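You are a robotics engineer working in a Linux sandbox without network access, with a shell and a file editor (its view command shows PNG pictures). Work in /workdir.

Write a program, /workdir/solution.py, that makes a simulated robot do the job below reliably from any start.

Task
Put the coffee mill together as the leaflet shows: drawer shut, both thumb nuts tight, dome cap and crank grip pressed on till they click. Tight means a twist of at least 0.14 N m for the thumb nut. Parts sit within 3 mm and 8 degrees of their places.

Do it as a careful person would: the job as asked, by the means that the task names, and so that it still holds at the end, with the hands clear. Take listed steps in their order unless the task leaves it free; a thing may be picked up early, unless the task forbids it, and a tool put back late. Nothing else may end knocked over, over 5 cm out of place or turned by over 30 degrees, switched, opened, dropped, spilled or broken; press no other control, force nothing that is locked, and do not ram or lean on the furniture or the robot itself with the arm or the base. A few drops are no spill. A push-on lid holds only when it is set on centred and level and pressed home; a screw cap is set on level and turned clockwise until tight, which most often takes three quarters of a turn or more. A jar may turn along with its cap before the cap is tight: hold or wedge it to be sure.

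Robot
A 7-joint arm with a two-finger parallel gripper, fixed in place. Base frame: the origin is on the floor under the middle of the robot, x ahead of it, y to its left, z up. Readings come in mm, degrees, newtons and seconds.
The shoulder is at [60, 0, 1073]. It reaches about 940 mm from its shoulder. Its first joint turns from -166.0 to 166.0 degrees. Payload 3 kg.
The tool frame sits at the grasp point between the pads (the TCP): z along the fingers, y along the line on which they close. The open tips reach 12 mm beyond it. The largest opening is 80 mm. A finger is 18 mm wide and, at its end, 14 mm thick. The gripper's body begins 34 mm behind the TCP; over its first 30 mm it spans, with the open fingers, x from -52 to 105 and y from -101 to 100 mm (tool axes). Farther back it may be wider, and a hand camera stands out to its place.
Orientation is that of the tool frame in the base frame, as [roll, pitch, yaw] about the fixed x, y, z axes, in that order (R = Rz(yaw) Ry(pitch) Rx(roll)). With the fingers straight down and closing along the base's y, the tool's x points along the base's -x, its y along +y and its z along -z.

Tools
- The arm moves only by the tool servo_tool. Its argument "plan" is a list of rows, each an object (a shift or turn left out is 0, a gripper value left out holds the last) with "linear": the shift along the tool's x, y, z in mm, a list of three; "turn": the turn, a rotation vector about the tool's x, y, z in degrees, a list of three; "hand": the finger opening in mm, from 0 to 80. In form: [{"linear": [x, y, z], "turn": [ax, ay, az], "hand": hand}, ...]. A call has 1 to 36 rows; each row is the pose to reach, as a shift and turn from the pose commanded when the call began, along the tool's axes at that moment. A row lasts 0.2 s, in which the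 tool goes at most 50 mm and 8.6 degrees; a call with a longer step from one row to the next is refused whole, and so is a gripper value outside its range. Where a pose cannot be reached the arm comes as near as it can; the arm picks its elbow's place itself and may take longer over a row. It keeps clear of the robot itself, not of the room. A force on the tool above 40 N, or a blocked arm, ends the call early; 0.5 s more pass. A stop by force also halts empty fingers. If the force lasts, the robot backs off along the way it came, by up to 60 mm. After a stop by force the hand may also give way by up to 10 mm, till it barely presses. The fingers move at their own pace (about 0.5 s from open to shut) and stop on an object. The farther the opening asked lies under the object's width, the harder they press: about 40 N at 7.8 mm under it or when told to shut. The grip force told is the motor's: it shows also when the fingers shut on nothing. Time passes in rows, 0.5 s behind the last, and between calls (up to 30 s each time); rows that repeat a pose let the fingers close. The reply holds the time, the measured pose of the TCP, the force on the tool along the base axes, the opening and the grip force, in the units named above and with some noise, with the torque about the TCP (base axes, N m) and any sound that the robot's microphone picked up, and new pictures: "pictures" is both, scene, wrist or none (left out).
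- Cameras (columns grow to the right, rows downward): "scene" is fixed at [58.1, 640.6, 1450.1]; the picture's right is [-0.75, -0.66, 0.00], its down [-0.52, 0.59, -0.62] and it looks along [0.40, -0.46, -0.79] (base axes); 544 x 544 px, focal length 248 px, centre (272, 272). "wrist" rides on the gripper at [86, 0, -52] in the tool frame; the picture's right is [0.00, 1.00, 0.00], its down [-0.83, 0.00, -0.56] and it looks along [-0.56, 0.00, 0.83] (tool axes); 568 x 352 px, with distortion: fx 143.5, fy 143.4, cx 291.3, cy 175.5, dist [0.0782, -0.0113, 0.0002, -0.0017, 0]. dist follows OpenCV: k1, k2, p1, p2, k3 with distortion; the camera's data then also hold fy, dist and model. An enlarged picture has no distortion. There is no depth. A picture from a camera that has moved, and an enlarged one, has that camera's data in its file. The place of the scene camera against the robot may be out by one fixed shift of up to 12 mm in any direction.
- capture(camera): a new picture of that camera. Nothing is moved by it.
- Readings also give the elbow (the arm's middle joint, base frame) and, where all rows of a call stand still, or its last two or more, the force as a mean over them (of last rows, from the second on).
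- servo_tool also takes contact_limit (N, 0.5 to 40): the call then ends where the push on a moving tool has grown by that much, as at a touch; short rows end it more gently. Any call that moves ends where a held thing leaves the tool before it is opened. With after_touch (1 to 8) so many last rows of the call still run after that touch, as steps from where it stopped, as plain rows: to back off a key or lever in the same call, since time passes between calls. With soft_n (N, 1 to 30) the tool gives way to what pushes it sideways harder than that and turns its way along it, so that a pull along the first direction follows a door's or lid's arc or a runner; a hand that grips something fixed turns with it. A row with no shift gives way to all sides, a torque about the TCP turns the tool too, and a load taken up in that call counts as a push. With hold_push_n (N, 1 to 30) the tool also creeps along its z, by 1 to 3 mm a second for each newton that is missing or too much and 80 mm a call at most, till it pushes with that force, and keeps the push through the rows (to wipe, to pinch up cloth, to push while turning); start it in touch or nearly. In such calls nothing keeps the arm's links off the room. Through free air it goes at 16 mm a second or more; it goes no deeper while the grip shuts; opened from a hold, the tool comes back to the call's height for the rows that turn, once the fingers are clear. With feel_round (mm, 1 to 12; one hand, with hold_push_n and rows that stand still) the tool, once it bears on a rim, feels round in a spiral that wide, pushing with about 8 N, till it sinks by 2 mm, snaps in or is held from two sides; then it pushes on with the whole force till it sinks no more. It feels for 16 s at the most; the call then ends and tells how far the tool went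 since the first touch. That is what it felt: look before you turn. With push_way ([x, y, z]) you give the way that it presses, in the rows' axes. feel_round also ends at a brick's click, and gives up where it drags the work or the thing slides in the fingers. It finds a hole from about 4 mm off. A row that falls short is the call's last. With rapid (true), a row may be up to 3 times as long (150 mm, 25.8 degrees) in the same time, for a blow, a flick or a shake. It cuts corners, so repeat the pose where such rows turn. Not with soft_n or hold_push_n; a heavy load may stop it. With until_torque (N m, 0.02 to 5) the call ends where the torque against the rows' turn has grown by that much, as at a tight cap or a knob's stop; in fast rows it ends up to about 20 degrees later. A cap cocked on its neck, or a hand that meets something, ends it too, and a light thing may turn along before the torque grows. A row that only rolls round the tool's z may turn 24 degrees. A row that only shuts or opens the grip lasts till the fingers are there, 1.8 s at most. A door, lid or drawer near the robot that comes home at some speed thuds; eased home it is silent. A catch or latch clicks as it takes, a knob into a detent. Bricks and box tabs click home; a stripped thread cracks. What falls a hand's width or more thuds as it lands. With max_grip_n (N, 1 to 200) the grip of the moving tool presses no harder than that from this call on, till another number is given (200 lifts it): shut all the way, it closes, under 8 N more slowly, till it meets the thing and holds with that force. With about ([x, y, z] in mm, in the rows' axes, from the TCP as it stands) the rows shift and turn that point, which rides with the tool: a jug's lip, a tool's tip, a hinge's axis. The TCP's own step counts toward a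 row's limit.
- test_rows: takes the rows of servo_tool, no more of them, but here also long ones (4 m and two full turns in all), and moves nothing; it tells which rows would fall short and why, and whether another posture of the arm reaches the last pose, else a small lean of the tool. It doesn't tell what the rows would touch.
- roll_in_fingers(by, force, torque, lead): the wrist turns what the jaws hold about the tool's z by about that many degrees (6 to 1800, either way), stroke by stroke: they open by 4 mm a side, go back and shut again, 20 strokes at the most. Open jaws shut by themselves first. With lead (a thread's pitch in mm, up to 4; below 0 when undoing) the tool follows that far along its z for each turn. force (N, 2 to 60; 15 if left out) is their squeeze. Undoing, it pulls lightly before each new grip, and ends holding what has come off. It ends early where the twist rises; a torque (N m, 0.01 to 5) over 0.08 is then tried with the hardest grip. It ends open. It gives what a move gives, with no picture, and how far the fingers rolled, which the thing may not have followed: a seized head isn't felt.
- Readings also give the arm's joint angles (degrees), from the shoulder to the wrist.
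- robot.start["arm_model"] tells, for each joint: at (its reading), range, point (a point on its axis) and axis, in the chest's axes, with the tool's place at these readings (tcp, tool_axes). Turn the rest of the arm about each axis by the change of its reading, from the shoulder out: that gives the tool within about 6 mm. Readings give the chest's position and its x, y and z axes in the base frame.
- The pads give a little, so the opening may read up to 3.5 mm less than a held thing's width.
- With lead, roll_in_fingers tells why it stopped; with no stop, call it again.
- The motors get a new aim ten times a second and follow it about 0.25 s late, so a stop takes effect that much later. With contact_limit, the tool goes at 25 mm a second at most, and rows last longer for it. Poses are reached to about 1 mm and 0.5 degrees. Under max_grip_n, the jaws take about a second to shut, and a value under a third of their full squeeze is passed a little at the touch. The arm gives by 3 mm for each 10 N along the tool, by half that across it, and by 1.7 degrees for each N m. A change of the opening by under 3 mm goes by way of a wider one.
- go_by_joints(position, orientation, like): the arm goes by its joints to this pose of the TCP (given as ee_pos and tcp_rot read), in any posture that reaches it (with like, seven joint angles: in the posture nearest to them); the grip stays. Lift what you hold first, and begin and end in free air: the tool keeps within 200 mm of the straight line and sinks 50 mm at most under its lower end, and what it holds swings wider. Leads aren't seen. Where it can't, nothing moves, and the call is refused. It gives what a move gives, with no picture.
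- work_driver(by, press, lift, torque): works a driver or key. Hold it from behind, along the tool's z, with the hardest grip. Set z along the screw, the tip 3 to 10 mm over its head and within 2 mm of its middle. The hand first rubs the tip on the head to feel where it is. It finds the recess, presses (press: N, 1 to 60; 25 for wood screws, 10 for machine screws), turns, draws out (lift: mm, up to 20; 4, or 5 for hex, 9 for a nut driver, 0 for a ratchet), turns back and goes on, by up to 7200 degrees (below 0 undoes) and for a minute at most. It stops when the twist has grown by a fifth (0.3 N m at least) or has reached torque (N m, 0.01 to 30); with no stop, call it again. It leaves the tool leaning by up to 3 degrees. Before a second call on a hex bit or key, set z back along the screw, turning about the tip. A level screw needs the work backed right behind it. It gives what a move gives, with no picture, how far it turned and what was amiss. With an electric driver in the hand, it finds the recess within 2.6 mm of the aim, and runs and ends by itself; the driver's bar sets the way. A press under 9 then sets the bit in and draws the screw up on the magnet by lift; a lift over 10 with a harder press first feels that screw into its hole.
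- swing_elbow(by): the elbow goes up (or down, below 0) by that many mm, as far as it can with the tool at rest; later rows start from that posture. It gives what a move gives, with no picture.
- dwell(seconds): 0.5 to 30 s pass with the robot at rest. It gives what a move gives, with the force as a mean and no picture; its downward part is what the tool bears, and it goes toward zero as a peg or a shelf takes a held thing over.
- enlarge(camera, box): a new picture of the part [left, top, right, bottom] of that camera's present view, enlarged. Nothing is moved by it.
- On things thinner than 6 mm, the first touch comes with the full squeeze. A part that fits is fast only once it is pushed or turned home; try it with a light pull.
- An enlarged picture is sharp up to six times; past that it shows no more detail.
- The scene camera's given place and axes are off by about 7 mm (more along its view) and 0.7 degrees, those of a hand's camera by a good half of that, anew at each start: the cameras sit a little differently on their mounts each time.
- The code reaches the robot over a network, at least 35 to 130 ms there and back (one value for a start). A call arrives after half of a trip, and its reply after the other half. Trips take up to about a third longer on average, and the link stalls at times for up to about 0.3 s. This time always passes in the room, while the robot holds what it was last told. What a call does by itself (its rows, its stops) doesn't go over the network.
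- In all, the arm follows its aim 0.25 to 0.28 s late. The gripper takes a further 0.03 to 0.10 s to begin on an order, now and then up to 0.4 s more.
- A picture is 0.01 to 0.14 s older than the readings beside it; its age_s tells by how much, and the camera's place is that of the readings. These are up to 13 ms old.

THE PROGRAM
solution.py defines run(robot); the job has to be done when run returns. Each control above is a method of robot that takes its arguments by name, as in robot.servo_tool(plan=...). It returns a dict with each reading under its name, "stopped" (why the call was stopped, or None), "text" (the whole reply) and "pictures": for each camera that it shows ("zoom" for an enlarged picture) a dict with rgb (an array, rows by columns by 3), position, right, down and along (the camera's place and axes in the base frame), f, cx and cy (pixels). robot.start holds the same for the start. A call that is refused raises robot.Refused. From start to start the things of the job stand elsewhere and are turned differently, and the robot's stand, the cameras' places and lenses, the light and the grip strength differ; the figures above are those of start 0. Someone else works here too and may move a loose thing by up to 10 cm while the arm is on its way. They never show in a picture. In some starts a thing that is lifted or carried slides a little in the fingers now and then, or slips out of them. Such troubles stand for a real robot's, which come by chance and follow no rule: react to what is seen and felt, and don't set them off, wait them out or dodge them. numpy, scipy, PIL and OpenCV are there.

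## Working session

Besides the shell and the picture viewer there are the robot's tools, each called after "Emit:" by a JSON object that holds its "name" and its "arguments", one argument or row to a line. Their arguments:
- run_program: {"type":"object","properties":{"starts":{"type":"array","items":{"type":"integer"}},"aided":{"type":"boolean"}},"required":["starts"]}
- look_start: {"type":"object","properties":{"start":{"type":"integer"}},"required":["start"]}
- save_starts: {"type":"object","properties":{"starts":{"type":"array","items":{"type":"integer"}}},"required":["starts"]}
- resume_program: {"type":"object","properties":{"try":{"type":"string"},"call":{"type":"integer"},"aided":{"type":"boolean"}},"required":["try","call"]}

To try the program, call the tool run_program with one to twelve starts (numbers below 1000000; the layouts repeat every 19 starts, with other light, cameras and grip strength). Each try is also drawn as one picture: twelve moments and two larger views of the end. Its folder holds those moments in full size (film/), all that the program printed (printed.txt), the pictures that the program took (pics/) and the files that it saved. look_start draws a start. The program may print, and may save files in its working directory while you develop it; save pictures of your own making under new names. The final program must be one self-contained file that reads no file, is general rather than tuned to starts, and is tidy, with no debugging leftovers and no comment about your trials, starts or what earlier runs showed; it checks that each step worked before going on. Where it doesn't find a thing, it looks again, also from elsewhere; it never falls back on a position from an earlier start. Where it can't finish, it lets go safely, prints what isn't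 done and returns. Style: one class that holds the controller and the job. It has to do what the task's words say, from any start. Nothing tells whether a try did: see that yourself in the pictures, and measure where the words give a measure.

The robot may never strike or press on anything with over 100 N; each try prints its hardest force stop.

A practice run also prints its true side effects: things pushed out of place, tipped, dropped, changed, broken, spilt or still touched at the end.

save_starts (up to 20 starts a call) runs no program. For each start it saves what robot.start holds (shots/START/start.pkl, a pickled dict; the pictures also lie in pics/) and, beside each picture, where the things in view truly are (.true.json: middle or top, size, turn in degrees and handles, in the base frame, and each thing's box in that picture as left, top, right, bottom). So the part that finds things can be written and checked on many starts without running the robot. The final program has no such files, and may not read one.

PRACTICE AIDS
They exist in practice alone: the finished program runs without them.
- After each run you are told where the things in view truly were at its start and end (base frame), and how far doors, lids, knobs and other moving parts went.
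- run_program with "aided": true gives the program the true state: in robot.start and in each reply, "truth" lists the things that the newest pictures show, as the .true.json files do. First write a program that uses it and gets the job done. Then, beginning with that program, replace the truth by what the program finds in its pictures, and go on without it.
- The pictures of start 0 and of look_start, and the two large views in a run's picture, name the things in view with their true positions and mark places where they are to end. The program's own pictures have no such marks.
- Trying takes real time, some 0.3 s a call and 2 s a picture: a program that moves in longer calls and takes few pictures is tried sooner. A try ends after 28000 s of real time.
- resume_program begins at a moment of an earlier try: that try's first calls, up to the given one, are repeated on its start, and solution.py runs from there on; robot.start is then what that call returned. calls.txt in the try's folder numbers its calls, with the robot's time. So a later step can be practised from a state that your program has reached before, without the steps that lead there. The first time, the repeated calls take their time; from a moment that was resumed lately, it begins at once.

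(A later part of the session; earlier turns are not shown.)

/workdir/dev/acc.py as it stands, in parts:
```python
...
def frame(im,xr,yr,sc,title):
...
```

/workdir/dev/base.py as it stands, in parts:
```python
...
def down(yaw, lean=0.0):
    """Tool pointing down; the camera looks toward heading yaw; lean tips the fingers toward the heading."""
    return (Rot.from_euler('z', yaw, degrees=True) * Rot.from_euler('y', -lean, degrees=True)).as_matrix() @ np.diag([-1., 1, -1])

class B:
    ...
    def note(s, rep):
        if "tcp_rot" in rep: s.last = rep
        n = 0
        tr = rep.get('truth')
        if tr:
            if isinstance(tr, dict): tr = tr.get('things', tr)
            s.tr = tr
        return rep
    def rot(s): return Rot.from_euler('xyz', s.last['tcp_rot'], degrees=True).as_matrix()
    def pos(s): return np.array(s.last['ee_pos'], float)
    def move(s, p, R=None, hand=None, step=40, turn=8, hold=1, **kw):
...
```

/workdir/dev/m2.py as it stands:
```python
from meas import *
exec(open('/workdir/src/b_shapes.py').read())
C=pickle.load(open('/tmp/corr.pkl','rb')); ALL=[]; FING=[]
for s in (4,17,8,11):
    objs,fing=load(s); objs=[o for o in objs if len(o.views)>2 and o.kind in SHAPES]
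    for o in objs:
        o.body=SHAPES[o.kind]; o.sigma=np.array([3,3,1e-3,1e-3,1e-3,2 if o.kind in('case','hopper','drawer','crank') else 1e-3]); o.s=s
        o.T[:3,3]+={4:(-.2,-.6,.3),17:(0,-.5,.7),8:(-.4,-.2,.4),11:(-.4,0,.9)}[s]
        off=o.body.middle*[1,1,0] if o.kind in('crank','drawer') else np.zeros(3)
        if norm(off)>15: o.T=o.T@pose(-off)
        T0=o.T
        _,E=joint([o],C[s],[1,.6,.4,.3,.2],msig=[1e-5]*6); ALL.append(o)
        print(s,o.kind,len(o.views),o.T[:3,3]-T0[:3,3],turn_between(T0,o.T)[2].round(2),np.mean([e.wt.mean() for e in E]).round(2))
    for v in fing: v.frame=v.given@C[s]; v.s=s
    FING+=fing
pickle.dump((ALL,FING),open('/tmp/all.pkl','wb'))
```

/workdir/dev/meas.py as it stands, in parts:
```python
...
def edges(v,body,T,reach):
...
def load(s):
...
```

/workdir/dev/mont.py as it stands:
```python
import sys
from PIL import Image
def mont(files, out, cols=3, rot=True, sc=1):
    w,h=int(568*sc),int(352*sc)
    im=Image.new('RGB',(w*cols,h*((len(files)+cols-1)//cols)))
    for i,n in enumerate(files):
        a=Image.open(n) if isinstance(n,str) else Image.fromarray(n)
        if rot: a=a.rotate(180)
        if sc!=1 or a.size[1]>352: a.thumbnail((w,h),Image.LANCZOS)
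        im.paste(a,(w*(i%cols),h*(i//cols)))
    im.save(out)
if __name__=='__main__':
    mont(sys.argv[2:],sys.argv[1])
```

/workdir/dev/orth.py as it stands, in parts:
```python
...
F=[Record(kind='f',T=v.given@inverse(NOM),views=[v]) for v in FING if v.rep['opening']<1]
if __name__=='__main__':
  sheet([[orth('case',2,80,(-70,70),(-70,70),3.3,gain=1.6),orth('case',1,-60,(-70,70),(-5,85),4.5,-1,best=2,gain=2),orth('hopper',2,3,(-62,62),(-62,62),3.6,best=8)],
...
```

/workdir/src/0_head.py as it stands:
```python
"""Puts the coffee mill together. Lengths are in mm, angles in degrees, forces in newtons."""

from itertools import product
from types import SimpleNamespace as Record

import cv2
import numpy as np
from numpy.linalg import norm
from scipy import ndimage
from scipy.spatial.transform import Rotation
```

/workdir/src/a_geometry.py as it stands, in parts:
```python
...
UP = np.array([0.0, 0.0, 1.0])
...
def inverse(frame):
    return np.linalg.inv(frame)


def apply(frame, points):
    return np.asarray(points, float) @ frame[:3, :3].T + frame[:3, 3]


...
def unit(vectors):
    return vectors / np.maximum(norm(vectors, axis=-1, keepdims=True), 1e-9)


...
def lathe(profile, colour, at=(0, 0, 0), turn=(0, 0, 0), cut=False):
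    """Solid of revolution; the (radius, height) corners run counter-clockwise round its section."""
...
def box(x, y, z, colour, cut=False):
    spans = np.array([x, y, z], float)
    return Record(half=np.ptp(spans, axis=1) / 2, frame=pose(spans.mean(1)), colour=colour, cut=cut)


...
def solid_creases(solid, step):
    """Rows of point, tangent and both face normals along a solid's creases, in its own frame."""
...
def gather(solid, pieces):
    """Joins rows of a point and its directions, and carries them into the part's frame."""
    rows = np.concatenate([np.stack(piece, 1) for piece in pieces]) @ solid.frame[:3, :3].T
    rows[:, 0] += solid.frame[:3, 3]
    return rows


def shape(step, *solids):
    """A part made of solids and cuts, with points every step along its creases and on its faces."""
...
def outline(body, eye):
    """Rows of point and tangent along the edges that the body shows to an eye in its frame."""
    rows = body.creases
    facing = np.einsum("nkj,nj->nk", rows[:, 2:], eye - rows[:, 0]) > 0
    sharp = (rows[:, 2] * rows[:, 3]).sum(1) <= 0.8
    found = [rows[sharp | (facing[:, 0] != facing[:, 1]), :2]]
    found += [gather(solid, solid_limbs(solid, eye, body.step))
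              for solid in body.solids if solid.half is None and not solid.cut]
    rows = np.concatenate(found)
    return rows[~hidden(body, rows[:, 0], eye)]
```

View /tmp/a.png

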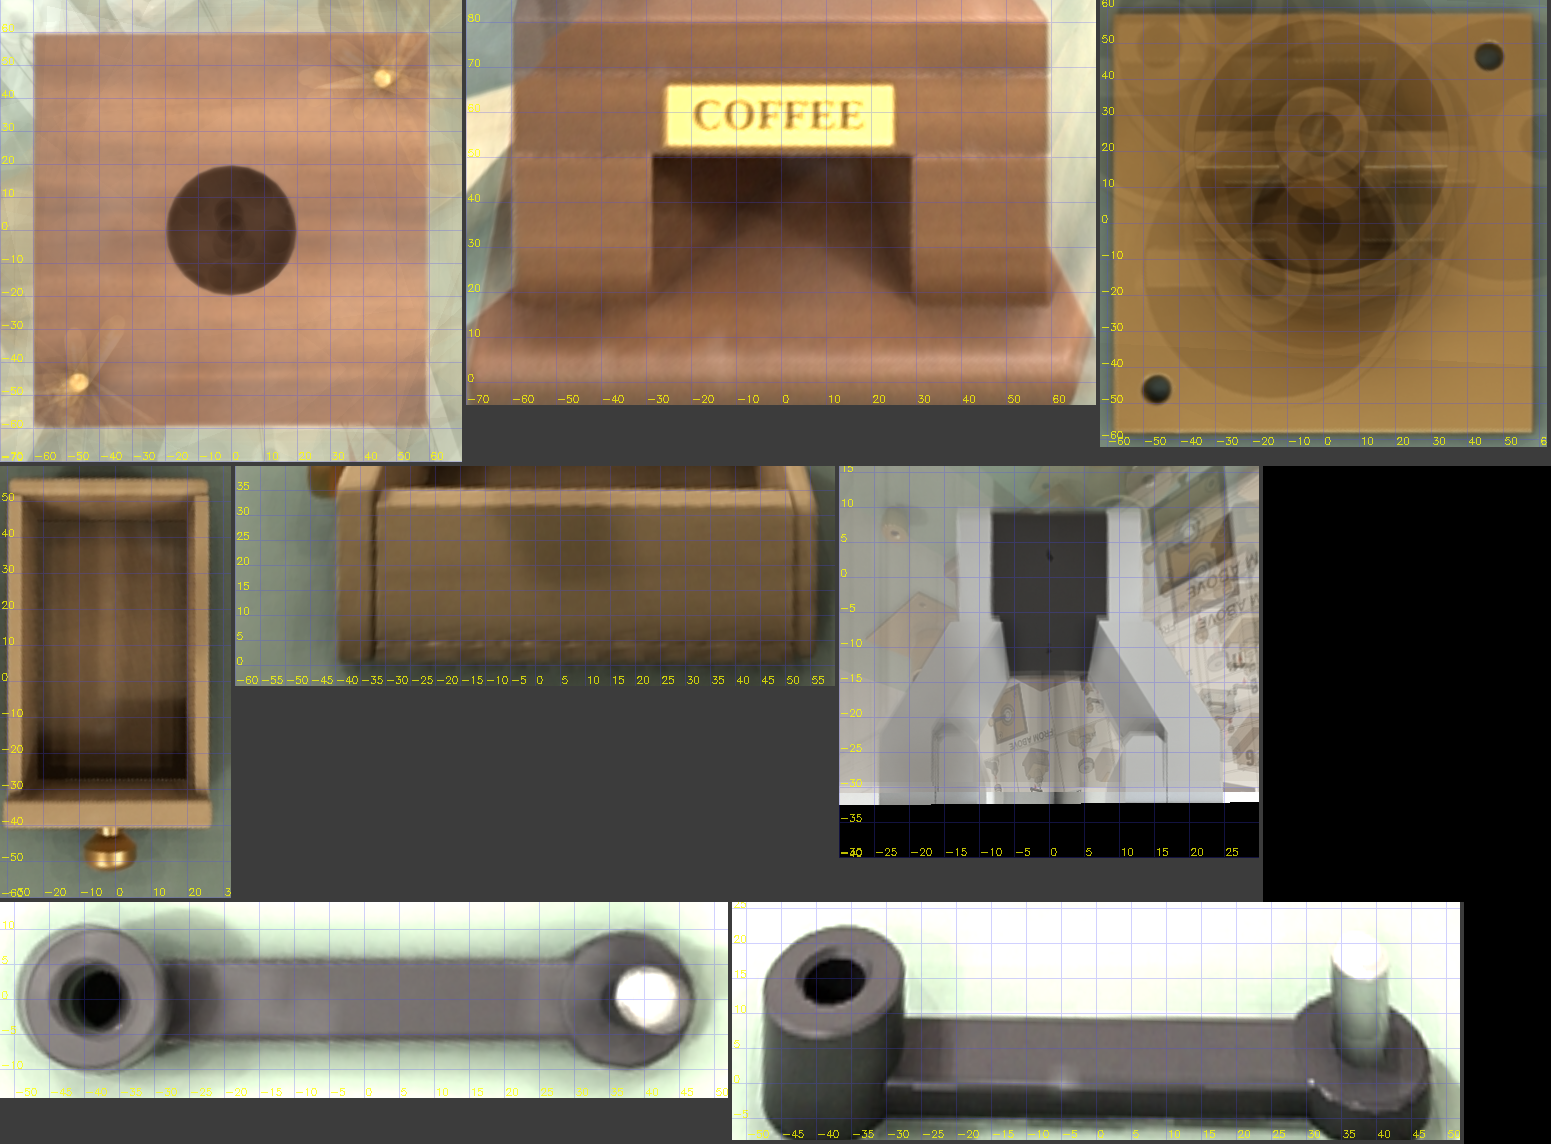

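```bash
cd /workdir; cat > src/b_shapes.py <<'E'
STUDS = [(46, 46, 80), (-46, -46, 80)]
CRANK_THROW = 76.0

SHAPES = dict(
    case=shape(3, box((-68, 68), (-68, 68), (0, 17), "walnut"), box((-60, 60), (-60, 60), (17, 80), "walnut"),
               box((-29, 29), (-60, 30), (17, 50.5), "walnut", cut=True),
               box((-25, 25), (-60.6, -60), (53, 66.5), "any"),
               lathe([(0, 58), (4.5, 58), (4.5, 68), (19.4, 68), (19.4, 80), (0, 80)], "any", cut=True),
               *[lathe([(0, 0), (3, 0), (3, 12), (1.8, 14), (0, 14)], "any", at=stud) for stud in STUDS]),
    block=shape(4, box((-85, 85), (-60, 60), (0, 14), "beech")),
    drawer=shape(2, box((-28, 28), (-32, 56), (0, 32), "beech"), box((-28.5, 28.5), (-40, -32), (0, 36), "beech"),
                 box((-24, 24), (-32, 52), (4, 32), "beech", cut=True),
                 lathe([(0, 0), (3, 0), (3, 7), (8, 10), (8, 13), (5, 16), (0, 16)], "any",
                       at=(0, -40, 18), turn=(90, 0, 0))),
    hopper=shape(2, box((-58, 58), (-58, 58), (0, 3), "brass"),
                 lathe([(20, 3), (23, 3), (23.5, 11), (29, 23), (29.5, 51), (28.7, 52), (27, 52), (27, 24),
                        (20, 11)], "brass"),
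                 lathe([(4.5, 42), (9.5, 42), (9.5, 58), (4.5, 58)], "brass"),
                 box((-28, -8), (-4, 4), (46, 50), "brass"), box((8, 28), (-4, 4), (46, 50), "brass"),
                 *[lathe([(0, 0), (4, 0), (4, 3), (0, 3)], "any", at=(x, y, 0), cut=True) for x, y, _ in STUDS]),
    spindle=shape(1.5, lathe([(0, 0), (4, 0), (4, 10), (12, 10), (12, 13), (6, 30), (4, 31), (4, 123), (3, 124),
                              (0, 124)], "steel")),
    crank=shape(1.5, box((9, 69), (-6, 6), (0, 6), "iron"),
                lathe([(4.2, 0), (10, 0), (10, 15.5), (9.3, 16.3), (5.3, 16.3), (4.2, 15.3)], "iron"),
                lathe([(0, 0), (9, 0), (9, 6), (0, 6)], "iron", at=(CRANK_THROW, 0, 0)),
                lathe([(0, 6), (4, 6), (4, 19), (3, 20), (0, 20)], "any", at=(CRANK_THROW, 0, 0))),
    ring=shape(1.5, lathe([(13, 0), (18, 0), (19, 1), (19, 20), (18, 21), (15, 21), (13, 19)], "steel")),
    wheel=shape(1.5, lathe([(4.3, 1), (5.3, 0), (16.5, 0), (16.5, 9), (5.3, 9), (4.3, 8)], "steel")),
    grip=shape(1, lathe([(0, 0), (9, 0), (8.5, 14), (12.5, 20), (13.3, 32), (9.5, 37.3), (0, 39)], "beech")),
    nut=shape(1, lathe([(3.2, 0), (7, 0), (7, 6), (10.3, 6), (10.3, 17.5), (9.8, 18), (4.3, 18), (3.2, 17)], "brass")),
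    sleeve=shape(1, lathe([(4.3, 1), (5.3, 0), (8.5, 0), (9, 0.5), (9, 11.5), (8.5, 12), (5.3, 12), (4.3, 11)], "white")),
    cap=shape(1, lathe([(0, 0), (9.5, 0), (9.5, 9), (8.3, 10.5), (7.5, 13.5), (4, 16.5), (0, 17)], "chrome")),
)
E
cd dev; sed -i 's/if norm(off)>15: o.T=o.T@pose(-off)/if norm(off)>15: o.T=o.T@pose((-37.5,0,0))/' m2.py; python3 m2.py | egrep 'case|hopper|crank|drawer'; cat > m3.py <<'E'
from meas import *
from scipy.spatial import cKDTree
exec(open('/workdir/src/b_shapes.py').read())
ALL,FING=pickle.load(open('/tmp/all.pkl','rb'))
def report(kind,body,objs):
    E=[]
    for o in objs:
        for v in o.views:
            e=edges(v,body,o.T,2.5)
            if e is not None: e.G=e.J[:,:3]@o.T[:3,:3]; E.append(e)
    print(kind)
    def solve(sel,k):
        x=np.zeros(k)
        if sum(len(m) for _,m,_ in sel)<12: return None,0
        for sg in (1,.7,.5,.35,.25,.2,.2):
            H=np.eye(k)*.5;b=np.zeros(k);ws=[]
            for e,m,A in sel:
                s=max(sg*e.scale,.7); d=e.off[m]-(A@x)[:,None]; W=e.w[m]*np.exp(-.5*(d/s)**2); j=W.argmax(1); r=np.arange(len(j)); w=W[r,j]/s**2
                H+=A.T@(A*w[:,None]); b+=A.T@(w*e.off[m][r,j]); ws+=list(W[r,j])
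            x=np.linalg.solve(H,b)
        return x,np.mean(ws)
    allc=cKDTree(body.creases[:,0])
    for so in body.solids:
        out=[]
        for piece in solid_creases(so,body.step):
            rows=gather(so,[piece]); tr=cKDTree(rows[:,0]); sel=[]
            if so.half is None:
                p=piece[0]; B=np.stack([unit(p*[1,1,0]),np.broadcast_to(UP,p.shape)],1)@so.frame[:3,:3].T; base=np.array([np.hypot(*p[0,:2]),p[0,2]])
            else:
                ax=[k for k in range(3) if abs(rows[0,1,k])<.5]; B=np.broadcast_to(np.eye(3)[ax],(len(rows),2,3)); base=rows[0,0,ax]
            for e in E:
                d,i=tr.query(e.local); m=np.nonzero(d<1e-6)[0]
                if len(m): sel.append((e,m,np.einsum('nkj,nj->nk',B[i[m]],e.G[m])))
            x,w=solve(sel,2)
            if x is not None: out.append(f'{"" if so.half is None else "".join("xyz"[a] for a in ax)}({base[0]:g},{base[1]:g})>({base[0]+x[0]:.1f},{base[1]+x[1]:.1f}):{w:.1f}')
        if so.half is None and not so.cut:
            for a,b,n in zip(so.corners,np.roll(so.corners,-1,0),so.normals):
                if n[0]<.05 or norm(a-b)<2.5: continue
                sel=[]
                for e in E:
                    l=apply(inverse(so.frame),e.local); q=np.c_[np.hypot(l[:,0],l[:,1]),l[:,2]]-a; t=q@(b-a)/norm(b-a)**2
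                    m=np.nonzero((abs(q@n)<1e-4)&(t>.001)&(t<.999))[0]
                    if len(m): g=((unit(l[m]*[1,1,0])@so.frame[:3,:3].T)*e.G[m]).sum(1); sel.append((e,m,np.c_[g*(1-t[m]),g*t[m]]))
                x,w=solve(sel,2)
                if x is not None: out.append(f'L[{a[0]+x[0]:.1f}@{a[1]:g},{b[0]+x[1]:.1f}@{b[1]:g}]:{w:.1f}')
        print('  ',' '.join(out))
if __name__=='__main__':
  for kind in sys.argv[1:]:
    report(kind,SHAPES[kind],[o for o in ALL if o.kind==kind])
E
python3 m3.py case drawer hopper spindle crank ring wheel grip nut sleeve cap
```

```text
4 crank 6 [-0.54  0.14  0.  ] 0.13 0.35
4 drawer 6 [-0.7  -0.18 -0.  ] -0.43 0.51
17 crank 6 [-0.17  0.38 -0.  ] -0.23 0.39
17 drawer 6 [-0.41 -0.71 -0.  ] 0.35 0.47
8 case 32 [-0.54  0.26 -0.  ] -0.25 0.42
8 hopper 16 [-0.05 -0.44  0.01] 0.04 0.57
11 case 32 [-0.09 -0.4  -0.  ] -0.19 0.5
11 hopper 12 [ 0.2  -0.42  0.01] 0.08 0.48
case
   yz(-68,0)>(-67.9,0.6):0.5 yz(-68,17)>(-67.8,16.7):0.5 yz(68,0)>(67.0,-0.1):0.5 yz(68,17)>(67.9,18.4):0.5 xz(-68,0)>(-66.5,-0.9):0.5 xz(68,0)>(66.7,-1.4):0.4 xz(-68,17)>(-67.8,14.0):0.5 xz(68,17)>(67.9,15.1):0.4 xy(-68,-68)>(-68.6,-66.7):0.2 xy(-68,68)>(-67.1,67.5):0.5 xy(68,-68)>(66.8,-67.1):0.4 xy(68,68)>(66.3,67.9):0.3
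   yz(-60,17)>(-59.2,15.3):0.4 yz(-60,80)>(-59.9,79.6):0.7 yz(60,17)>(60.0,18.1):0.5 yz(60,80)>(59.9,79.8):0.7 xz(-60,17)>(-59.4,16.3):0.3 xz(60,17)>(59.8,17.2):0.4 xz(-60,80)>(-59.9,79.9):0.7 xz(60,80)>(59.8,79.6):0.6 xy(-60,-60)>(-59.6,-59.9):0.5 xy(-60,60)>(-59.7,59.8):0.7 xy(60,-60)>(59.7,-59.7):0.6 xy(60,60)>(59.5,60.0):0.6
   yz(-60,50.5)>(-59.1,49.6):0.6 xz(-29,17)>(-28.6,16.8):0.2 xz(29,17)>(29.3,16.4):0.1 xy(-29,-60)>(-28.8,-59.7):0.7 xy(29,-60)>(29.0,-60.1):0.7
   yz(-60.6,53)>(-59.6,52.1):0.9 yz(-60.6,66.5)>(-60.5,66.3):0.8 yz(-60,66.5)>(-59.4,65.2):1.0 xy(-25,-60.6)>(-25.2,-60.6):0.8 xy(-25,-60)>(-25.0,-60.3):1.0 xy(25,-60.6)>(24.9,-60.5):0.9
   (4.5,58)>(4.5,57.1):0.6 (4.5,68)>(4.6,68.0):0.7 (19.4,68)>(19.7,68.3):0.3 (19.4,80)>(19.6,80.0):0.7
   (3,0)>(2.8,0.6):0.6 (3,12)>(3.0,12.2):0.7 (1.8,14)>(2.0,14.2):0.6 L[2.9@0,3.0@12]:0.8
   (3,0)>(2.8,0.5):0.6 (3,12)>(2.9,12.8):0.6 (1.8,14)>(2.0,14.2):0.5 L[2.9@0,3.0@12]:0.8
drawer
   yz(-32,32)>(-32.6,30.4):0.4 yz(56,0)>(56.9,2.4):0.6 yz(56,32)>(56.2,31.6):0.7 xz(-28,0)>(-25.1,-2.9):0.5 xz(28,0)>(27.4,0.2):0.6 xz(-28,32)>(-27.9,31.9):0.8 xz(28,32)>(27.9,32.0):0.8 xy(-28,-32)>(-29.1,-32.0):0.7 xy(-28,56)>(-26.6,57.0):0.5 xy(28,-32)>(28.4,-32.2):0.6 xy(28,56)>(28.0,55.7):0.5
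   yz(-40,0)>(-39.3,-0.4):0.4 yz(-40,36)>(-40.1,34.9):0.6 yz(-32,36)>(-32.4,35.8):0.5 xz(28.5,0)>(28.1,0.4):0.3 xz(-28.5,36)>(-28.2,35.4):0.6 xz(28.5,36)>(28.3,35.2):0.5 xy(-28.5,-40)>(-28.2,-40.1):0.5 xy(-28.5,-32)>(-27.9,-31.9):0.5 xy(28.5,-40)>(28.2,-39.8):0.5 xy(28.5,-32)>(28.4,-32.2):0.5
   yz(-32,4)>(-32.0,4.3):0.5 yz(52,4)>(52.5,3.0):0.3 yz(52,32)>(52.0,30.6):0.8 xz(-24,4)>(-25.1,3.2):0.3 xz(24,4)>(24.6,2.9):0.5 xz(-24,32)>(-24.1,31.9):0.8 xz(24,32)>(24.1,32.0):0.8 xy(-24,-32)>(-24.8,-32.0):0.4 xy(-24,52)>(-24.5,51.8):0.5 xy(24,-32)>(25.0,-32.3):0.5 xy(24,52)>(24.5,52.1):0.5
   (3,0)>(2.1,-0.8):0.2 (3,7)>(0.5,7.2):0.3 (8,10)>(8.5,9.0):0.4 (8,13)>(7.9,13.4):0.3 (5,16)>(5.4,15.0):0.4 L[2.3@0,2.0@7]:0.4 L[6.2@7,8.9@10]:0.5 L[7.9@10,7.7@13]:0.5 L[8.3@13,5.0@16]:0.4
hopper
   yz(-58,0)>(-58.2,0.7):0.8 yz(-58,3)>(-58.1,3.6):0.9 yz(58,3)>(57.9,3.6):0.8 xz(-58,0)>(-57.3,-0.7):0.5 xz(58,0)>(58.0,0.6):0.7 xz(-58,3)>(-58.0,3.8):0.8 xz(58,3)>(57.9,3.7):0.8 xy(-58,-58)>(-57.9,-58.2):0.4 xy(-58,58)>(-57.5,58.0):0.3 xy(58,-58)>(57.8,-58.1):0.6 xy(58,58)>(57.6,57.9):0.3
   (20,3)>(19.9,2.5):0.6 (23,3)>(23.5,3.8):0.4 (23.5,11)>(22.1,10.9):0.3 (29,23)>(28.3,24.6):0.5 (29.5,51)>(29.5,51.1):0.6 (28.7,52)>(28.9,52.1):0.6 (27,52)>(26.9,52.1):0.8 (20,11)>(20.0,13.0):0.8 L[23.6@3,23.5@11]:0.7 L[22.2@11,28.4@23]:0.4 L[28.7@23,29.0@51]:0.5
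   (4.5,42)>(4.6,41.5):0.4 (9.5,42)>(9.6,42.2):0.5 (9.5,58)>(9.5,58.1):0.8 (4.5,58)>(4.4,58.1):0.8 L[9.6@42,9.4@58]:0.5
   yz(-4,46)>(-4.0,47.3):0.4 yz(-4,50)>(-4.1,50.7):0.8 yz(4,46)>(4.1,48.7):0.7 yz(4,50)>(3.8,50.9):0.7
   yz(-4,46)>(-4.0,47.3):0.4 yz(-4,50)>(-4.0,50.6):0.7 yz(4,46)>(4.2,48.8):0.9 yz(4,50)>(3.8,51.0):0.7
   (4,0)>(4.6,-0.5):0.3 (4,3)>(3.8,3.6):0.8
   (4,0)>(4.2,0.1):0.3 (4,3)>(3.8,3.8):0.7
spindle
   (4,0)>(2.6,-0.4):0.2 (12,10)>(12.1,9.9):0.4 (12,13)>(11.9,13.5):0.4 (6,30)>(5.8,31.3):0.4 (4,31)>(4.1,29.7):0.4 (4,123)>(3.8,123.3):0.6 (3,124)>(3.1,124.3):0.4 L[12.1@10,11.9@13]:0.6 L[13.5@13,6.5@30]:0.5 L[3.9@31,3.9@123]:0.7
crank
   yz(-6,0)>(-5.8,0.5):0.5 yz(-6,6)>(-6.0,5.0):0.4 yz(6,0)>(5.8,0.7):0.5 yz(6,6)>(6.0,4.7):0.7 xz(9,6)>(8.7,6.0):0.2 xy(9,-6)>(8.5,-5.6):0.3 xy(9,6)>(8.4,6.4):0.2
   (4.2,0)>(4.3,1.1):0.5 (10,0)>(9.9,0.5):0.6 (10,15.5)>(9.9,15.4):0.6 (9.3,16.3)>(9.9,15.6):0.5 (5.3,16.3)>(5.2,16.1):0.5 (4.2,15.3)>(4.3,14.9):0.6 L[9.8@0,9.9@15.5]:0.6
   (9,0)>(9.4,-0.4):0.4 (9,6)>(9.5,5.5):0.4 L[9.3@0,9.5@6]:0.4
   (4,6)>(4.5,5.4):0.2 (4,19)>(3.7,18.2):0.3 (3,20)>(3.2,19.2):0.3 L[3.6@6,3.8@19]:0.3
ring
   (13,0)>(13.2,1.7):0.7 (18,0)>(17.8,-0.2):0.7 (19,1)>(18.9,0.8):0.6 (19,20)>(19.0,19.9):0.7 (18,21)>(18.0,20.9):0.7 (15,21)>(15.1,20.9):0.7 (13,19)>(13.1,18.9):0.7 L[19.0@1,19.0@20]:0.6
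wheel
   (4.3,1)>(4.4,2.0):0.9 (16.5,0)>(17.3,0.4):0.3 (16.5,9)>(16.4,8.9):0.5 (5.3,9)>(5.4,9.0):0.5 (4.3,8)>(4.3,8.0):0.5 L[17.1@0,16.4@9]:0.4
grip
   (9,0)>(8.8,-0.3):0.4 (8.5,14)>(8.7,14.0):0.5 (12.5,20)>(12.8,22.1):0.5 (13.3,32)>(13.5,31.1):0.5 (9.5,37.3)>(9.7,37.3):0.4 L[9.0@0,8.7@14]:0.6 L[7.8@14,11.5@20]:0.5 L[12.6@20,13.5@32]:0.7 L[13.1@32,9.8@37.3]:0.6
nut
   (3.2,0)>(3.3,1.2):0.6 (7,0)>(6.9,0.4):0.5 (10.3,6)>(9.9,7.0):0.5 (10.3,17.5)>(9.9,18.0):0.7 (9.8,18)>(9.9,18.0):0.7 (4.3,18)>(4.3,18.1):0.7 (3.2,17)>(3.2,17.0):0.7 L[6.9@0,7.2@6]:0.4 L[10.2@6,10.4@17.5]:0.5
sleeve
   (4.3,1)>(4.4,0.8):0.8 (8.5,0)>(8.6,0.3):0.7 (9,0.5)>(9.0,0.7):0.7 (9,11.5)>(9.0,11.4):0.8 (8.5,12)>(9.0,11.4):0.8 (5.3,12)>(5.3,12.1):0.6 (4.3,11)>(4.3,11.0):0.8 L[9.0@0.5,9.0@11.5]:0.8
cap
   (9.5,0)>(9.3,0.1):0.6 (9.5,9)>(9.5,9.3):0.6 (7.5,13.5)>(7.3,13.3):0.5 (4,16.5)>(5.2,16.1):0.8 L[9.4@0,9.4@9]:0.6 L[8.3@10.5,7.4@13.5]:0.3 L[7.3@13.5,3.4@16.5]:0.5
```

```bash
cd /workdir; cat > src/b_shapes.py <<'E'
# ---------------------------------------------------------------- the kit

STUDS = [(46, 46, 80), (-46, -46, 80)]
CRANK_THROW = 75.5

SHAPES = dict(
    case=shape(3, box((-68, 68), (-68, 68), (0, 16), "walnut"),
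               box((-59.9, 59.9), (-59.9, 59.9), (16, 79.8), "walnut"),
               box((-29, 29), (-59.9, 30), (16, 50), "walnut", cut=True),
               box((-25, 25), (-60.3, -59.9), (52.4, 66), "any"),
               lathe([(0, 58), (4.5, 58), (4.5, 68), (19.6, 68), (19.6, 80), (0, 80)], "any", cut=True),
               *[lathe([(0, 0), (3, 0), (3, 12.5), (2, 14), (0, 14)], "any", at=stud) for stud in STUDS]),
    block=shape(4, box((-85, 85), (-60, 60), (0, 14), "beech")),
    hopper=shape(2, box((-58, 58), (-58, 58), (0.3, 3.7), "brass"),
                 lathe([(20, 3.7), (23.5, 3.7), (23.5, 12), (28.7, 25), (29.4, 51), (28.9, 52), (27, 52), (26.5, 26),
                        (20, 13)], "brass"),
                 lathe([(4.4, 42), (9.5, 42), (9.5, 58), (4.4, 58)], "brass"),
                 box((-28, -8), (-4, 4), (47.5, 50.8), "brass"), box((8, 28), (-4, 4), (47.5, 50.8), "brass"),
                 *[lathe([(0, 0), (radius, 0), (radius, 3.7), (0, 3.7)], "any", at=(x, y, 0), cut=True)
                   for x, y, radius in ((46, 46, 3.8), (-46, -46, 3.8), (0, 0, 20))]),
    drawer=shape(2, box((-27.9, 27.9), (-32, 56), (0, 31.9), "beech"),
                 box((-28.3, 28.3), (-40, -32), (0, 35.4), "beech"),
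                 box((-24.1, 24.1), (-32, 52), (4, 31.9), "beech", cut=True),
                 lathe([(0, 0), (2.3, 0), (2.3, 6), (8, 9.5), (8, 13.3), (5.2, 15.7), (0, 16)], "any",
                       at=(0, -40, 18), turn=(90, 0, 0))),
    spindle=shape(1.5, lathe([(0, 0), (3.9, 0), (3.9, 10), (12, 10), (12, 14), (6, 30), (3.9, 30), (3.9, 123.2),
                              (3.1, 124), (0, 124)], "any")),
    crank=shape(1.5, box((8, 68), (-6, 6), (0, 5), "iron"),
                lathe([(4.3, 0), (9.9, 0), (9.9, 15.7), (5.2, 16), (4.3, 15)], "iron"),
                lathe([(0, 0), (9.5, 0), (9.5, 5.4), (0, 5.4)], "iron", at=(CRANK_THROW, 0, 0)),
                lathe([(0, 5.4), (3.8, 5.4), (3.8, 18.5), (3, 19.5), (0, 19.5)], "any", at=(CRANK_THROW, 0, 0))),
    grip=shape(1, lathe([(0, 0), (8.9, 0), (8.6, 14.3), (12.6, 21.5), (13.5, 31.3), (9.8, 37.3), (0, 39)], "beech")),
    nut=shape(1, lathe([(3.2, 1), (4.3, 0), (7, 0), (7, 6.5), (10.3, 6.5), (10.3, 17), (9.9, 18), (4.3, 18),
                        (3.2, 17)], "brass")),
    ring=shape(1.5, lathe([(13.1, 2), (15, 0), (18, 0), (19, 1), (19, 20), (18, 21), (15, 21), (13.1, 19)], "steel")),
    wheel=shape(1.5, lathe([(4.3, 1), (5.3, 0), (16.4, 0), (16.8, 1), (16.8, 8), (16.4, 9), (5.3, 9), (4.3, 8)],
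                           "steel")),
    sleeve=shape(1, lathe([(4.3, 1), (5.3, 0), (9, 0.5), (9, 11.5), (5.3, 12), (4.3, 11)], "nylon")),
    cap=shape(1, lathe([(0, 0), (9.4, 0), (9.4, 9.3), (8.3, 10.5), (7.3, 13.4), (4.5, 16.2), (0, 17)], "steel")),
)


E
cat dev/base.py > solution.py; cat >> solution.py <<'E'
def run(robot):
    b = B(robot)
    T = {}
    for t in robot.start['truth']: T.setdefault(t['name'].split()[-1], []).append(t)
    def say(tag, rep):
        extra = [l for l in rep['text'].split('\n') if l.split(':')[0] not in ('clock', 'ee_pos', 'tcp_rot', 'ft_force', 'moment', 'opening', 'finger_force', 'joint angles', 'elbow', 'chest position', 'chest axes', "joints allow a turn about the tool's z of")]
        print(tag, *[rep.get(k) for k in ('clock', 'ee_pos', 'ft_force', 'moment', 'opening', 'finger_force')], extra, [k for k in rep if k not in robot.start and 'allow' not in k])
    def go(p, R=None, **kw):
        b.p, b.R = b.pos(), b.rot(); R = b.R if R is None else R
        b.move(p, R, **kw)
        if 'contact_limit' not in kw:
            b.p, b.R = b.pos(), b.rot(); b.move(p, R)
        return b.last
    def fly(p, yaw, lean=0, h=960, **kw):
        b.move([*b.pos()[:2], h], hold=0)
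        b.move([*(b.p[:2] + p[:2]) / 2, h], down((yaw + getattr(b, 'yaw', 0)) / 2), hold=0); b.yaw = yaw
        b.move([*p[:2], h], down(yaw, lean), hold=0, **kw); go(p, down(yaw, lean))
    def hand(w, **kw): return b.note(robot.servo_tool(plan=[dict(hand=w)] * 3, **kw))
    def true(name):
        r = robot.enlarge(camera='wrist', box=[140, 100, 440, 286])
        tr = r.get('truth') or robot.capture(camera='wrist')['truth']
        L = [t for t in tr if t['name'].endswith(name)]
        print('   TRUE', name, [(t['centre'], t['yaw'], t['tilt']) for t in L]); return L
    c = robot.start['pictures']['scene']
    for yaw in (0, -50, 40):
        go([330, 330, 1250], down(yaw, 0))
        d = b.pos() + [0, 0, 70] - c['position']; u, v = 272 + c['f'] * d @ c['right'] / (d @ c['along']), 272 + c['f'] * d @ c['down'] / (d @ c['along'])
        robot.enlarge(camera='scene', box=[int(u - 110), int(max(0, v - 110)), int(u + 110), int(v + 110)])
    go([380, 230, 1000], down(0))
    for plan in ([dict(linear=[-50, 0, 0])], [dict(linear=[-50, 0, 0]), dict(linear=[-600, 0, 0]), dict(turn=[0, 0, 170])]):
        print(robot.test_rows(plan=plan).keys(), robot.test_rows(plan=plan)['text'])
    def pick(name, z, yaw=45, w=40, lean=0, off=(0, 0, 0), k=0, h=960):
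        t = T[name][k]; p = np.r_[t['centre'][:2], z] + Rot.from_euler('z', t['yaw'], degrees=True).apply(off)
        fly(p + [0, 0, 25], yaw, lean, hand=w, h=h); go(p, contact_limit=6); say('grip ' + name, hand(0)); go(p + [0, 0, 30]); say('lifted', b.note(robot.dwell(seconds=1))); true(name)
    pick('case', 740 + 80 + 2.5, yaw=45, w=56, off=(-39.7, 0, 0), h=900)
    p = b.pos() - [0, 0, 29]; say('down', go(p, step=5)); true('case')
    say('drag', go(p + [-14, -14, 0], step=5)); hand(56); go(b.pos() + [0, 0, 60])
    t = true('case')[0]; C = np.r_[t['centre'][:2], 740]; Q = Rot.from_euler('z', t['yaw'], degrees=True).as_matrix(); cy = t['yaw']
    pick('crank', 754.5, yaw=-46, off=(-37.5, 0, 0))
    fly(np.array([290, 600, 756]), -46); go([290, 600, 754.5]); hand(40); go([290, 600, 800]); T['crank'] = true('crank')
    pick('drawer', 740 + 32, yaw=-70, w=75, off=(0, -31, 0))
    fly(C + Q @ [0, -60 - 87 - 4, 49], cy + 90)
    say('drawer in', go(C + Q @ [0, -60 - 40, 49], contact_limit=5)); hand(70); true('drawer'); true('case')
    go(b.pos() + Q @ [0, -10, 40]); hand(0); go(C + Q @ [0, -145, 90], down(cy + 90, -35)); go(C + Q @ [0, -145, 90], down(cy + 90, 20)); go(C + Q @ [0, -145, 40])
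    say('drawer push', go(C + Q @ [0, -90, 40], contact_limit=3)); true('drawer'); true('case'); go(b.pos() + Q @ [0, -20, 0])
    def put(name, z, at=(0, 0, 0), yaw=45, lean=0, above=25, w=40, h=960, lim=5, rel=True):
        p = C + Q @ at + [0, 0, z]
        fly(p + [0, 0, above], yaw, lean, h=h); true(name); say('put ' + name + str(p), go(p - [0, 0, 3], contact_limit=lim))
        if b.pos()[2] > p[2] + 2 and name != 'nut':
            say('feel', b.note(robot.servo_tool(plan=[{}] * 3, hold_push_n=8, feel_round=3)))
            say('put', go([*b.pos()[:2], p[2] - 3], contact_limit=lim))
        if rel: hand(w); go(b.pos() + [0, 0, 60]); true(name)
    pick('ring', 740 + 12 + 12 + .7, w=55); put('ring', 68 + 24.7, w=50)
    pick('spindle', 745 + 112, w=30); put('spindle', 58 + 112, above=35, h=1000)
    pick('hopper', 740 + 48, yaw=178, lean=-35, w=78, h=1010); put('hopper', 80 + 48, yaw=cy + 180, lean=-35, above=110, w=75, h=1010)
    for k, s in ((0, -46), (1, 46)):
        pick('nut', 740 + 16, k=k); put('nut', 84 + 16, at=(s, s, 0), yaw=cy + 45 + (0 if s > 0 else 0), rel=False, above=30)
        for i in range(3):
            say('roll', b.note(robot.roll_in_fingers(by=1800, lead=1.0, torque=0.2))); true('nut')
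            if 'twist' in b.last['text']: break
        true('case'); hand(40); go(b.pos() + [0, 0, 30]); break
    pick('sleeve', 740 + 14); put('sleeve', 138 + 14, above=50, h=980)
    pick('wheel', 740 + 13.5, w=50); put('wheel', 150 + 13.5, above=40, w=50, h=980)
    pick('crank', 740 + 15, yaw=T['crank'][0]['yaw'], off=(-37.5, 0, 0)); put('crank', 159 + 15, yaw=cy, h=980)
    pick('cap', 740 + 13.5, h=980); put('cap', 175 + 13.5, h=980, rel=False)
    say('press', b.note(robot.servo_tool(plan=[{}] * 10, hold_push_n=25))); hand(40); go(b.pos() + [0, 0, 40]); true('cap')
    pick('grip', 740 + 28, w=45, h=1000); put('grip', 164.4 + 28, at=(75.5, 0, 0), h=1000, rel=False)
    say('press', b.note(robot.servo_tool(plan=[{}] * 10, hold_push_n=25))); hand(45); go(b.pos() + [0, 0, 60]); true('grip')
E
cp solution.py dev/exp1.py
```

```text
(no output)
```

Emit:
{"name": "run_program", "arguments": {
  "starts": [2],
  "aided": true
}}

```text
start 2: the program crashed; ended at 3 s after 3 calls; force stops 0; side effects: none; picture: runs/008_start2/film.png
truly, at the start (base frame, mm): coffee mill case middle [616.0, 277.0, 787.0], turned -45.0 degrees; burr ring middle [336.0, 501.0, 750.0], turned 106.0 degrees; mill spindle middle [529.0, 399.0, 807.0], turned -47.0 degrees; bean hopper middle [669.0, 9.0, 769.0], turned -2.0 degrees; spindle sleeve middle [377.0, 318.0, 746.0], turned -50.0 degrees; setting wheel middle [312.0, 412.0, 744.0], turned -175.0 degrees; mill crank middle [477.0, 218.0, 750.0], turned 134.0 degrees; mill drawer middle [288.0, 301.0, 758.0], turned -160.0 degrees; thumb nut middle [538.0, 79.0, 749.0], turned 131.0 degrees; thumb nut middle [505.0, 134.0, 749.0], turned -139.0 degrees; dome cap middle [380.0, 238.0, 748.0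], turned 36.0 degrees; crank grip middle [404.0, 162.0, 759.0], turned 102.0 degrees; parts block middle [469.0, 419.0, 747.0], turned -47.0 degrees
truly, at the end (base frame, mm): coffee mill case middle [616.0, 277.0, 787.0], turned -45.0 degrees; burr ring middle [336.0, 501.0, 750.0], turned 106.0 degrees; mill spindle middle [529.0, 399.0, 807.0], turned -47.0 degrees; bean hopper middle [669.0, 9.0, 769.0], turned -2.0 degrees; spindle sleeve middle [377.0, 318.0, 746.0], turned -50.0 degrees; setting wheel middle [312.0, 412.0, 744.0], turned -175.0 degrees; mill crank middle [477.0, 218.0, 750.0], turned 134.0 degrees; mill drawer middle [288.0, 301.0, 758.0], turned -160.0 degrees; thumb nut middle [538.0, 79.0, 749.0], turned 131.0 degrees; thumb nut middle [505.0, 134.0, 749.0], turned -139.0 degrees; dome cap middle [380.0, 238.0, 748.0], turned 36.0 degrees; crank grip middle [404.0, 162.0, 759.0], turned 102.0 degrees
Traceback (most recent call last):
  File "solution.py", line 95, in run
    robot.enlarge(camera='scene', box=[int(u - 110), int(max(0, v - 110)), int(u + 110), int(v + 110)])
    ~~~~~~~~~~~~~^^^^^^^^^^^^^^^^^^^^^^^^^^^^^^^^^^^^^^^^^^^^^^^^^^^^^^^^^^^^^^^^^^^^^^^^^^^^^^^^^^^^^^
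Refused: 559 is not a number from 0 to 544
```

```bash
cd /workdir; d=$(ls -d runs/* | tail -1); echo $d; sed 's/(the readings are from after the stop); the commanded pose is now the measured one//' $d/printed.txt | grep -v '^stopped' | cut -c1-700 | head -48
```

```text
runs/008_start2
Traceback (most recent call last):
  File "solution.py", line 95, in run
    robot.enlarge(camera='scene', box=[int(u - 110), int(max(0, v - 110)), int(u + 110), int(v + 110)])
    ~~~~~~~~~~~~~^^^^^^^^^^^^^^^^^^^^^^^^^^^^^^^^^^^^^^^^^^^^^^^^^^^^^^^^^^^^^^^^^^^^^^^^^^^^^^^^^^^^^^
Refused: 559 is not a number from 0 to 544
```

```bash
cd /workdir; sed -i 's/box=\[int(u - 110), int(max(0, v - 110)), int(u + 110), int(v + 110)\]/box=[int(np.clip(q, 0, 544)) for q in (u - 75, v - 75, u + 75, v + 75)]/; s/go(\[330, 330, 1250\]/go([400, 400, 1250]/; s/for yaw in (0, -50, 40)/for yaw in (-35, 55, 120)/' solution.py; cp solution.py dev/exp1.py
```

```text
(no output)
```

Emit:
{"name": "run_program", "arguments": {
  "starts": [2],
  "aided": true
}}

```text
start 2: the program ran to its end; ended at 474 s after 309 calls; force stops 3, the hardest at 40 N; side effects: none; picture: runs/009_start2/film.png
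truly, at the start (base frame, mm): coffee mill case middle [616.0, 277.0, 787.0], turned -45.0 degrees; burr ring middle [336.0, 501.0, 750.0], turned 106.0 degrees; mill spindle middle [529.0, 399.0, 807.0], turned -47.0 degrees; bean hopper middle [669.0, 9.0, 769.0], turned -2.0 degrees; spindle sleeve middle [377.0, 318.0, 746.0], turned -50.0 degrees; setting wheel middle [312.0, 412.0, 744.0], turned -175.0 degrees; mill crank middle [477.0, 218.0, 750.0], turned 134.0 degrees; mill drawer middle [288.0, 301.0, 758.0], turned -160.0 degrees; thumb nut middle [538.0, 79.0, 749.0], turned 131.0 degrees; thumb nut middle [505.0, 134.0, 749.0], turned -139.0 degrees; dome cap middle [380.0, 238.0, 748.0], turned 36.0 degrees; crank grip middle [404.0, 162.0, 759.0], turned 102.0 degrees; parts block middle [469.0, 419.0, 747.0], turned -47.0 degrees
truly, at the end (base frame, mm): coffee mill case middle [609.0, 260.0, 787.0], turned -45.0 degrees; burr ring middle [336.0, 501.0, 750.0], turned 106.0 degrees; mill spindle middle [608.0, 259.0, 870.0], turned -26.0 degrees; bean hopper middle [608.0, 259.0, 849.0], turned -45.0 degrees; setting wheel middle [385.0, 339.0, 744.0], turned -169.0 degrees; mill crank middle [497.0, 232.0, 750.0], turned 168.0 degrees; mill drawer middle [540.0, 164.0, 775.0], turned -45.0 degrees; dome cap middle [591.0, 254.0, 875.0], turned -69.0 degrees; crank grip middle [700.0, 168.0, 759.0], turned -17.0 degrees; leaflet middle [817.0, 296.0, 888.0], turned -44.0 degrees; parts block middle [469.0, 419.0, 747.0], turned -47.0 degrees; light switch rocker middle [944.0, 237.0, 1193.0], turned to 7.0 degrees (shut -7.0, open 7.0)
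truly, parts that move: light switch rocker turns from -7 (shut) to 7 (open) degrees: 7 at the start, 7 to 7 on the way, 7 at the end
mean force', 'stops so far']
   TRUE cap [([380.0, 238.0, 779.0], 36.0, 0)]
   TRUE cap [([603.0, 264.0, 950.0], 36.0, 1)]
stopped stopped in row 1: the force on the tool changed by as much as was asked; the commanded pose now lies on the row's line, as far along as the tool got
put cap[603.  264.  928.5] 420.3 [602.9, 264.1, 944.8] [0.2, -0.1, 0.7] [0.0, -0.02, 0.0] 17.5 41.6 ['stops so far: 3, the hardest at 40 N', "stopped in row 1: the force on the tool changed by as much as was asked; the commanded pose now lies on the row's line, as far along as the tool got"] ['stops so far', 'stopped in row 1']
feel 437.7 [605.1, 262.4, 943.7] [-0.9, 0.1, 7.7] [-0.07, -0.08, 0.01] 17.4 42.0 ['mean force: [-0.59, -0.19, 7.72]', 'the tool went since the first touch: [1.8, -2.0, -0.4]', 'stops so far: 3, the hardest at 40 N'] ['mean force', 'the tool went since the first touch', 'stops so far']
stopped stopped in row 1: the force on the tool changed by as much as was asked; the commanded pose now lies on the row's line, as far along as the tool got
put 438.8 [605.1, 261.9, 944.3] [-1.2, -0.2, 2.5] [-0.01, 0.0, 0.06] 17.4 41.7 ['stops so far: 3, the hardest at 40 N', "stopped in row 1: the force on the tool changed by as much as was asked; the commanded pose now lies on the row's line, as far along as the tool got"] ['stops so far', 'stopped in row 1']
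press 441.4 [606.2, 263.4, 943.1] [-1.2, 1.2, 23.6] [-0.05, -0.19, 0.02] 17.5 42.2 ['mean force: [-0.85, 0.39, 22.0]', 'stops so far: 3, the hardest at 40 N'] ['mean force', 'stops so far']
   TRUE cap [([592.0, 253.0, 875.0], -69.0, 84)]
grip grip 455.1 [403.3, 161.5, 767.6] [0.3, -0.7, 0.3] [0.0, -0.04, -0.01] 25.3 42.1 ['mean force: [0.12, -0.11, -0.06]', 'stops so far: 3, the hardest at 40 N'] ['mean force', 'stops so far']
lifted 458.7 [404.5, 162.4, 797.9] [0.6, -0.5, 0.2] [-0.01, -0.01, 0.02] 25.3 41.6 ['mean force: [0.15, -0.05, -0.13]', 'stops so far: 3, the hardest at 40 N'] ['mean force', 'stops so far']
   TRUE grip [([405.0, 163.0, 790.0], 102.0, 0)]
   TRUE grip [([658.0, 211.0, 949.0], 102.0, 0)]
put grip[656.38656198 210.61343802 932.4       ] 467.5 [655.8, 210.4, 928.5] [0.4, 1.1, 0.8] [0.02, 0.02, 0.02] 25.3 41.7 ['stops so far: 3, the hardest at 40 N'] ['stops so far']
press 470.1 [657.4, 212.6, 894.3] [1.3, -0.2, 23.7] [1.08, 1.02, 0.0] 25.3 42.5 ['mean force: [0.24, 0.14, 9.55]', 'stops so far: 3, the hardest at 40 N'] ['mean force', 'stops so far']
   TRUE grip [([700.0, 168.0, 759.0], -17.0, 180)]
```

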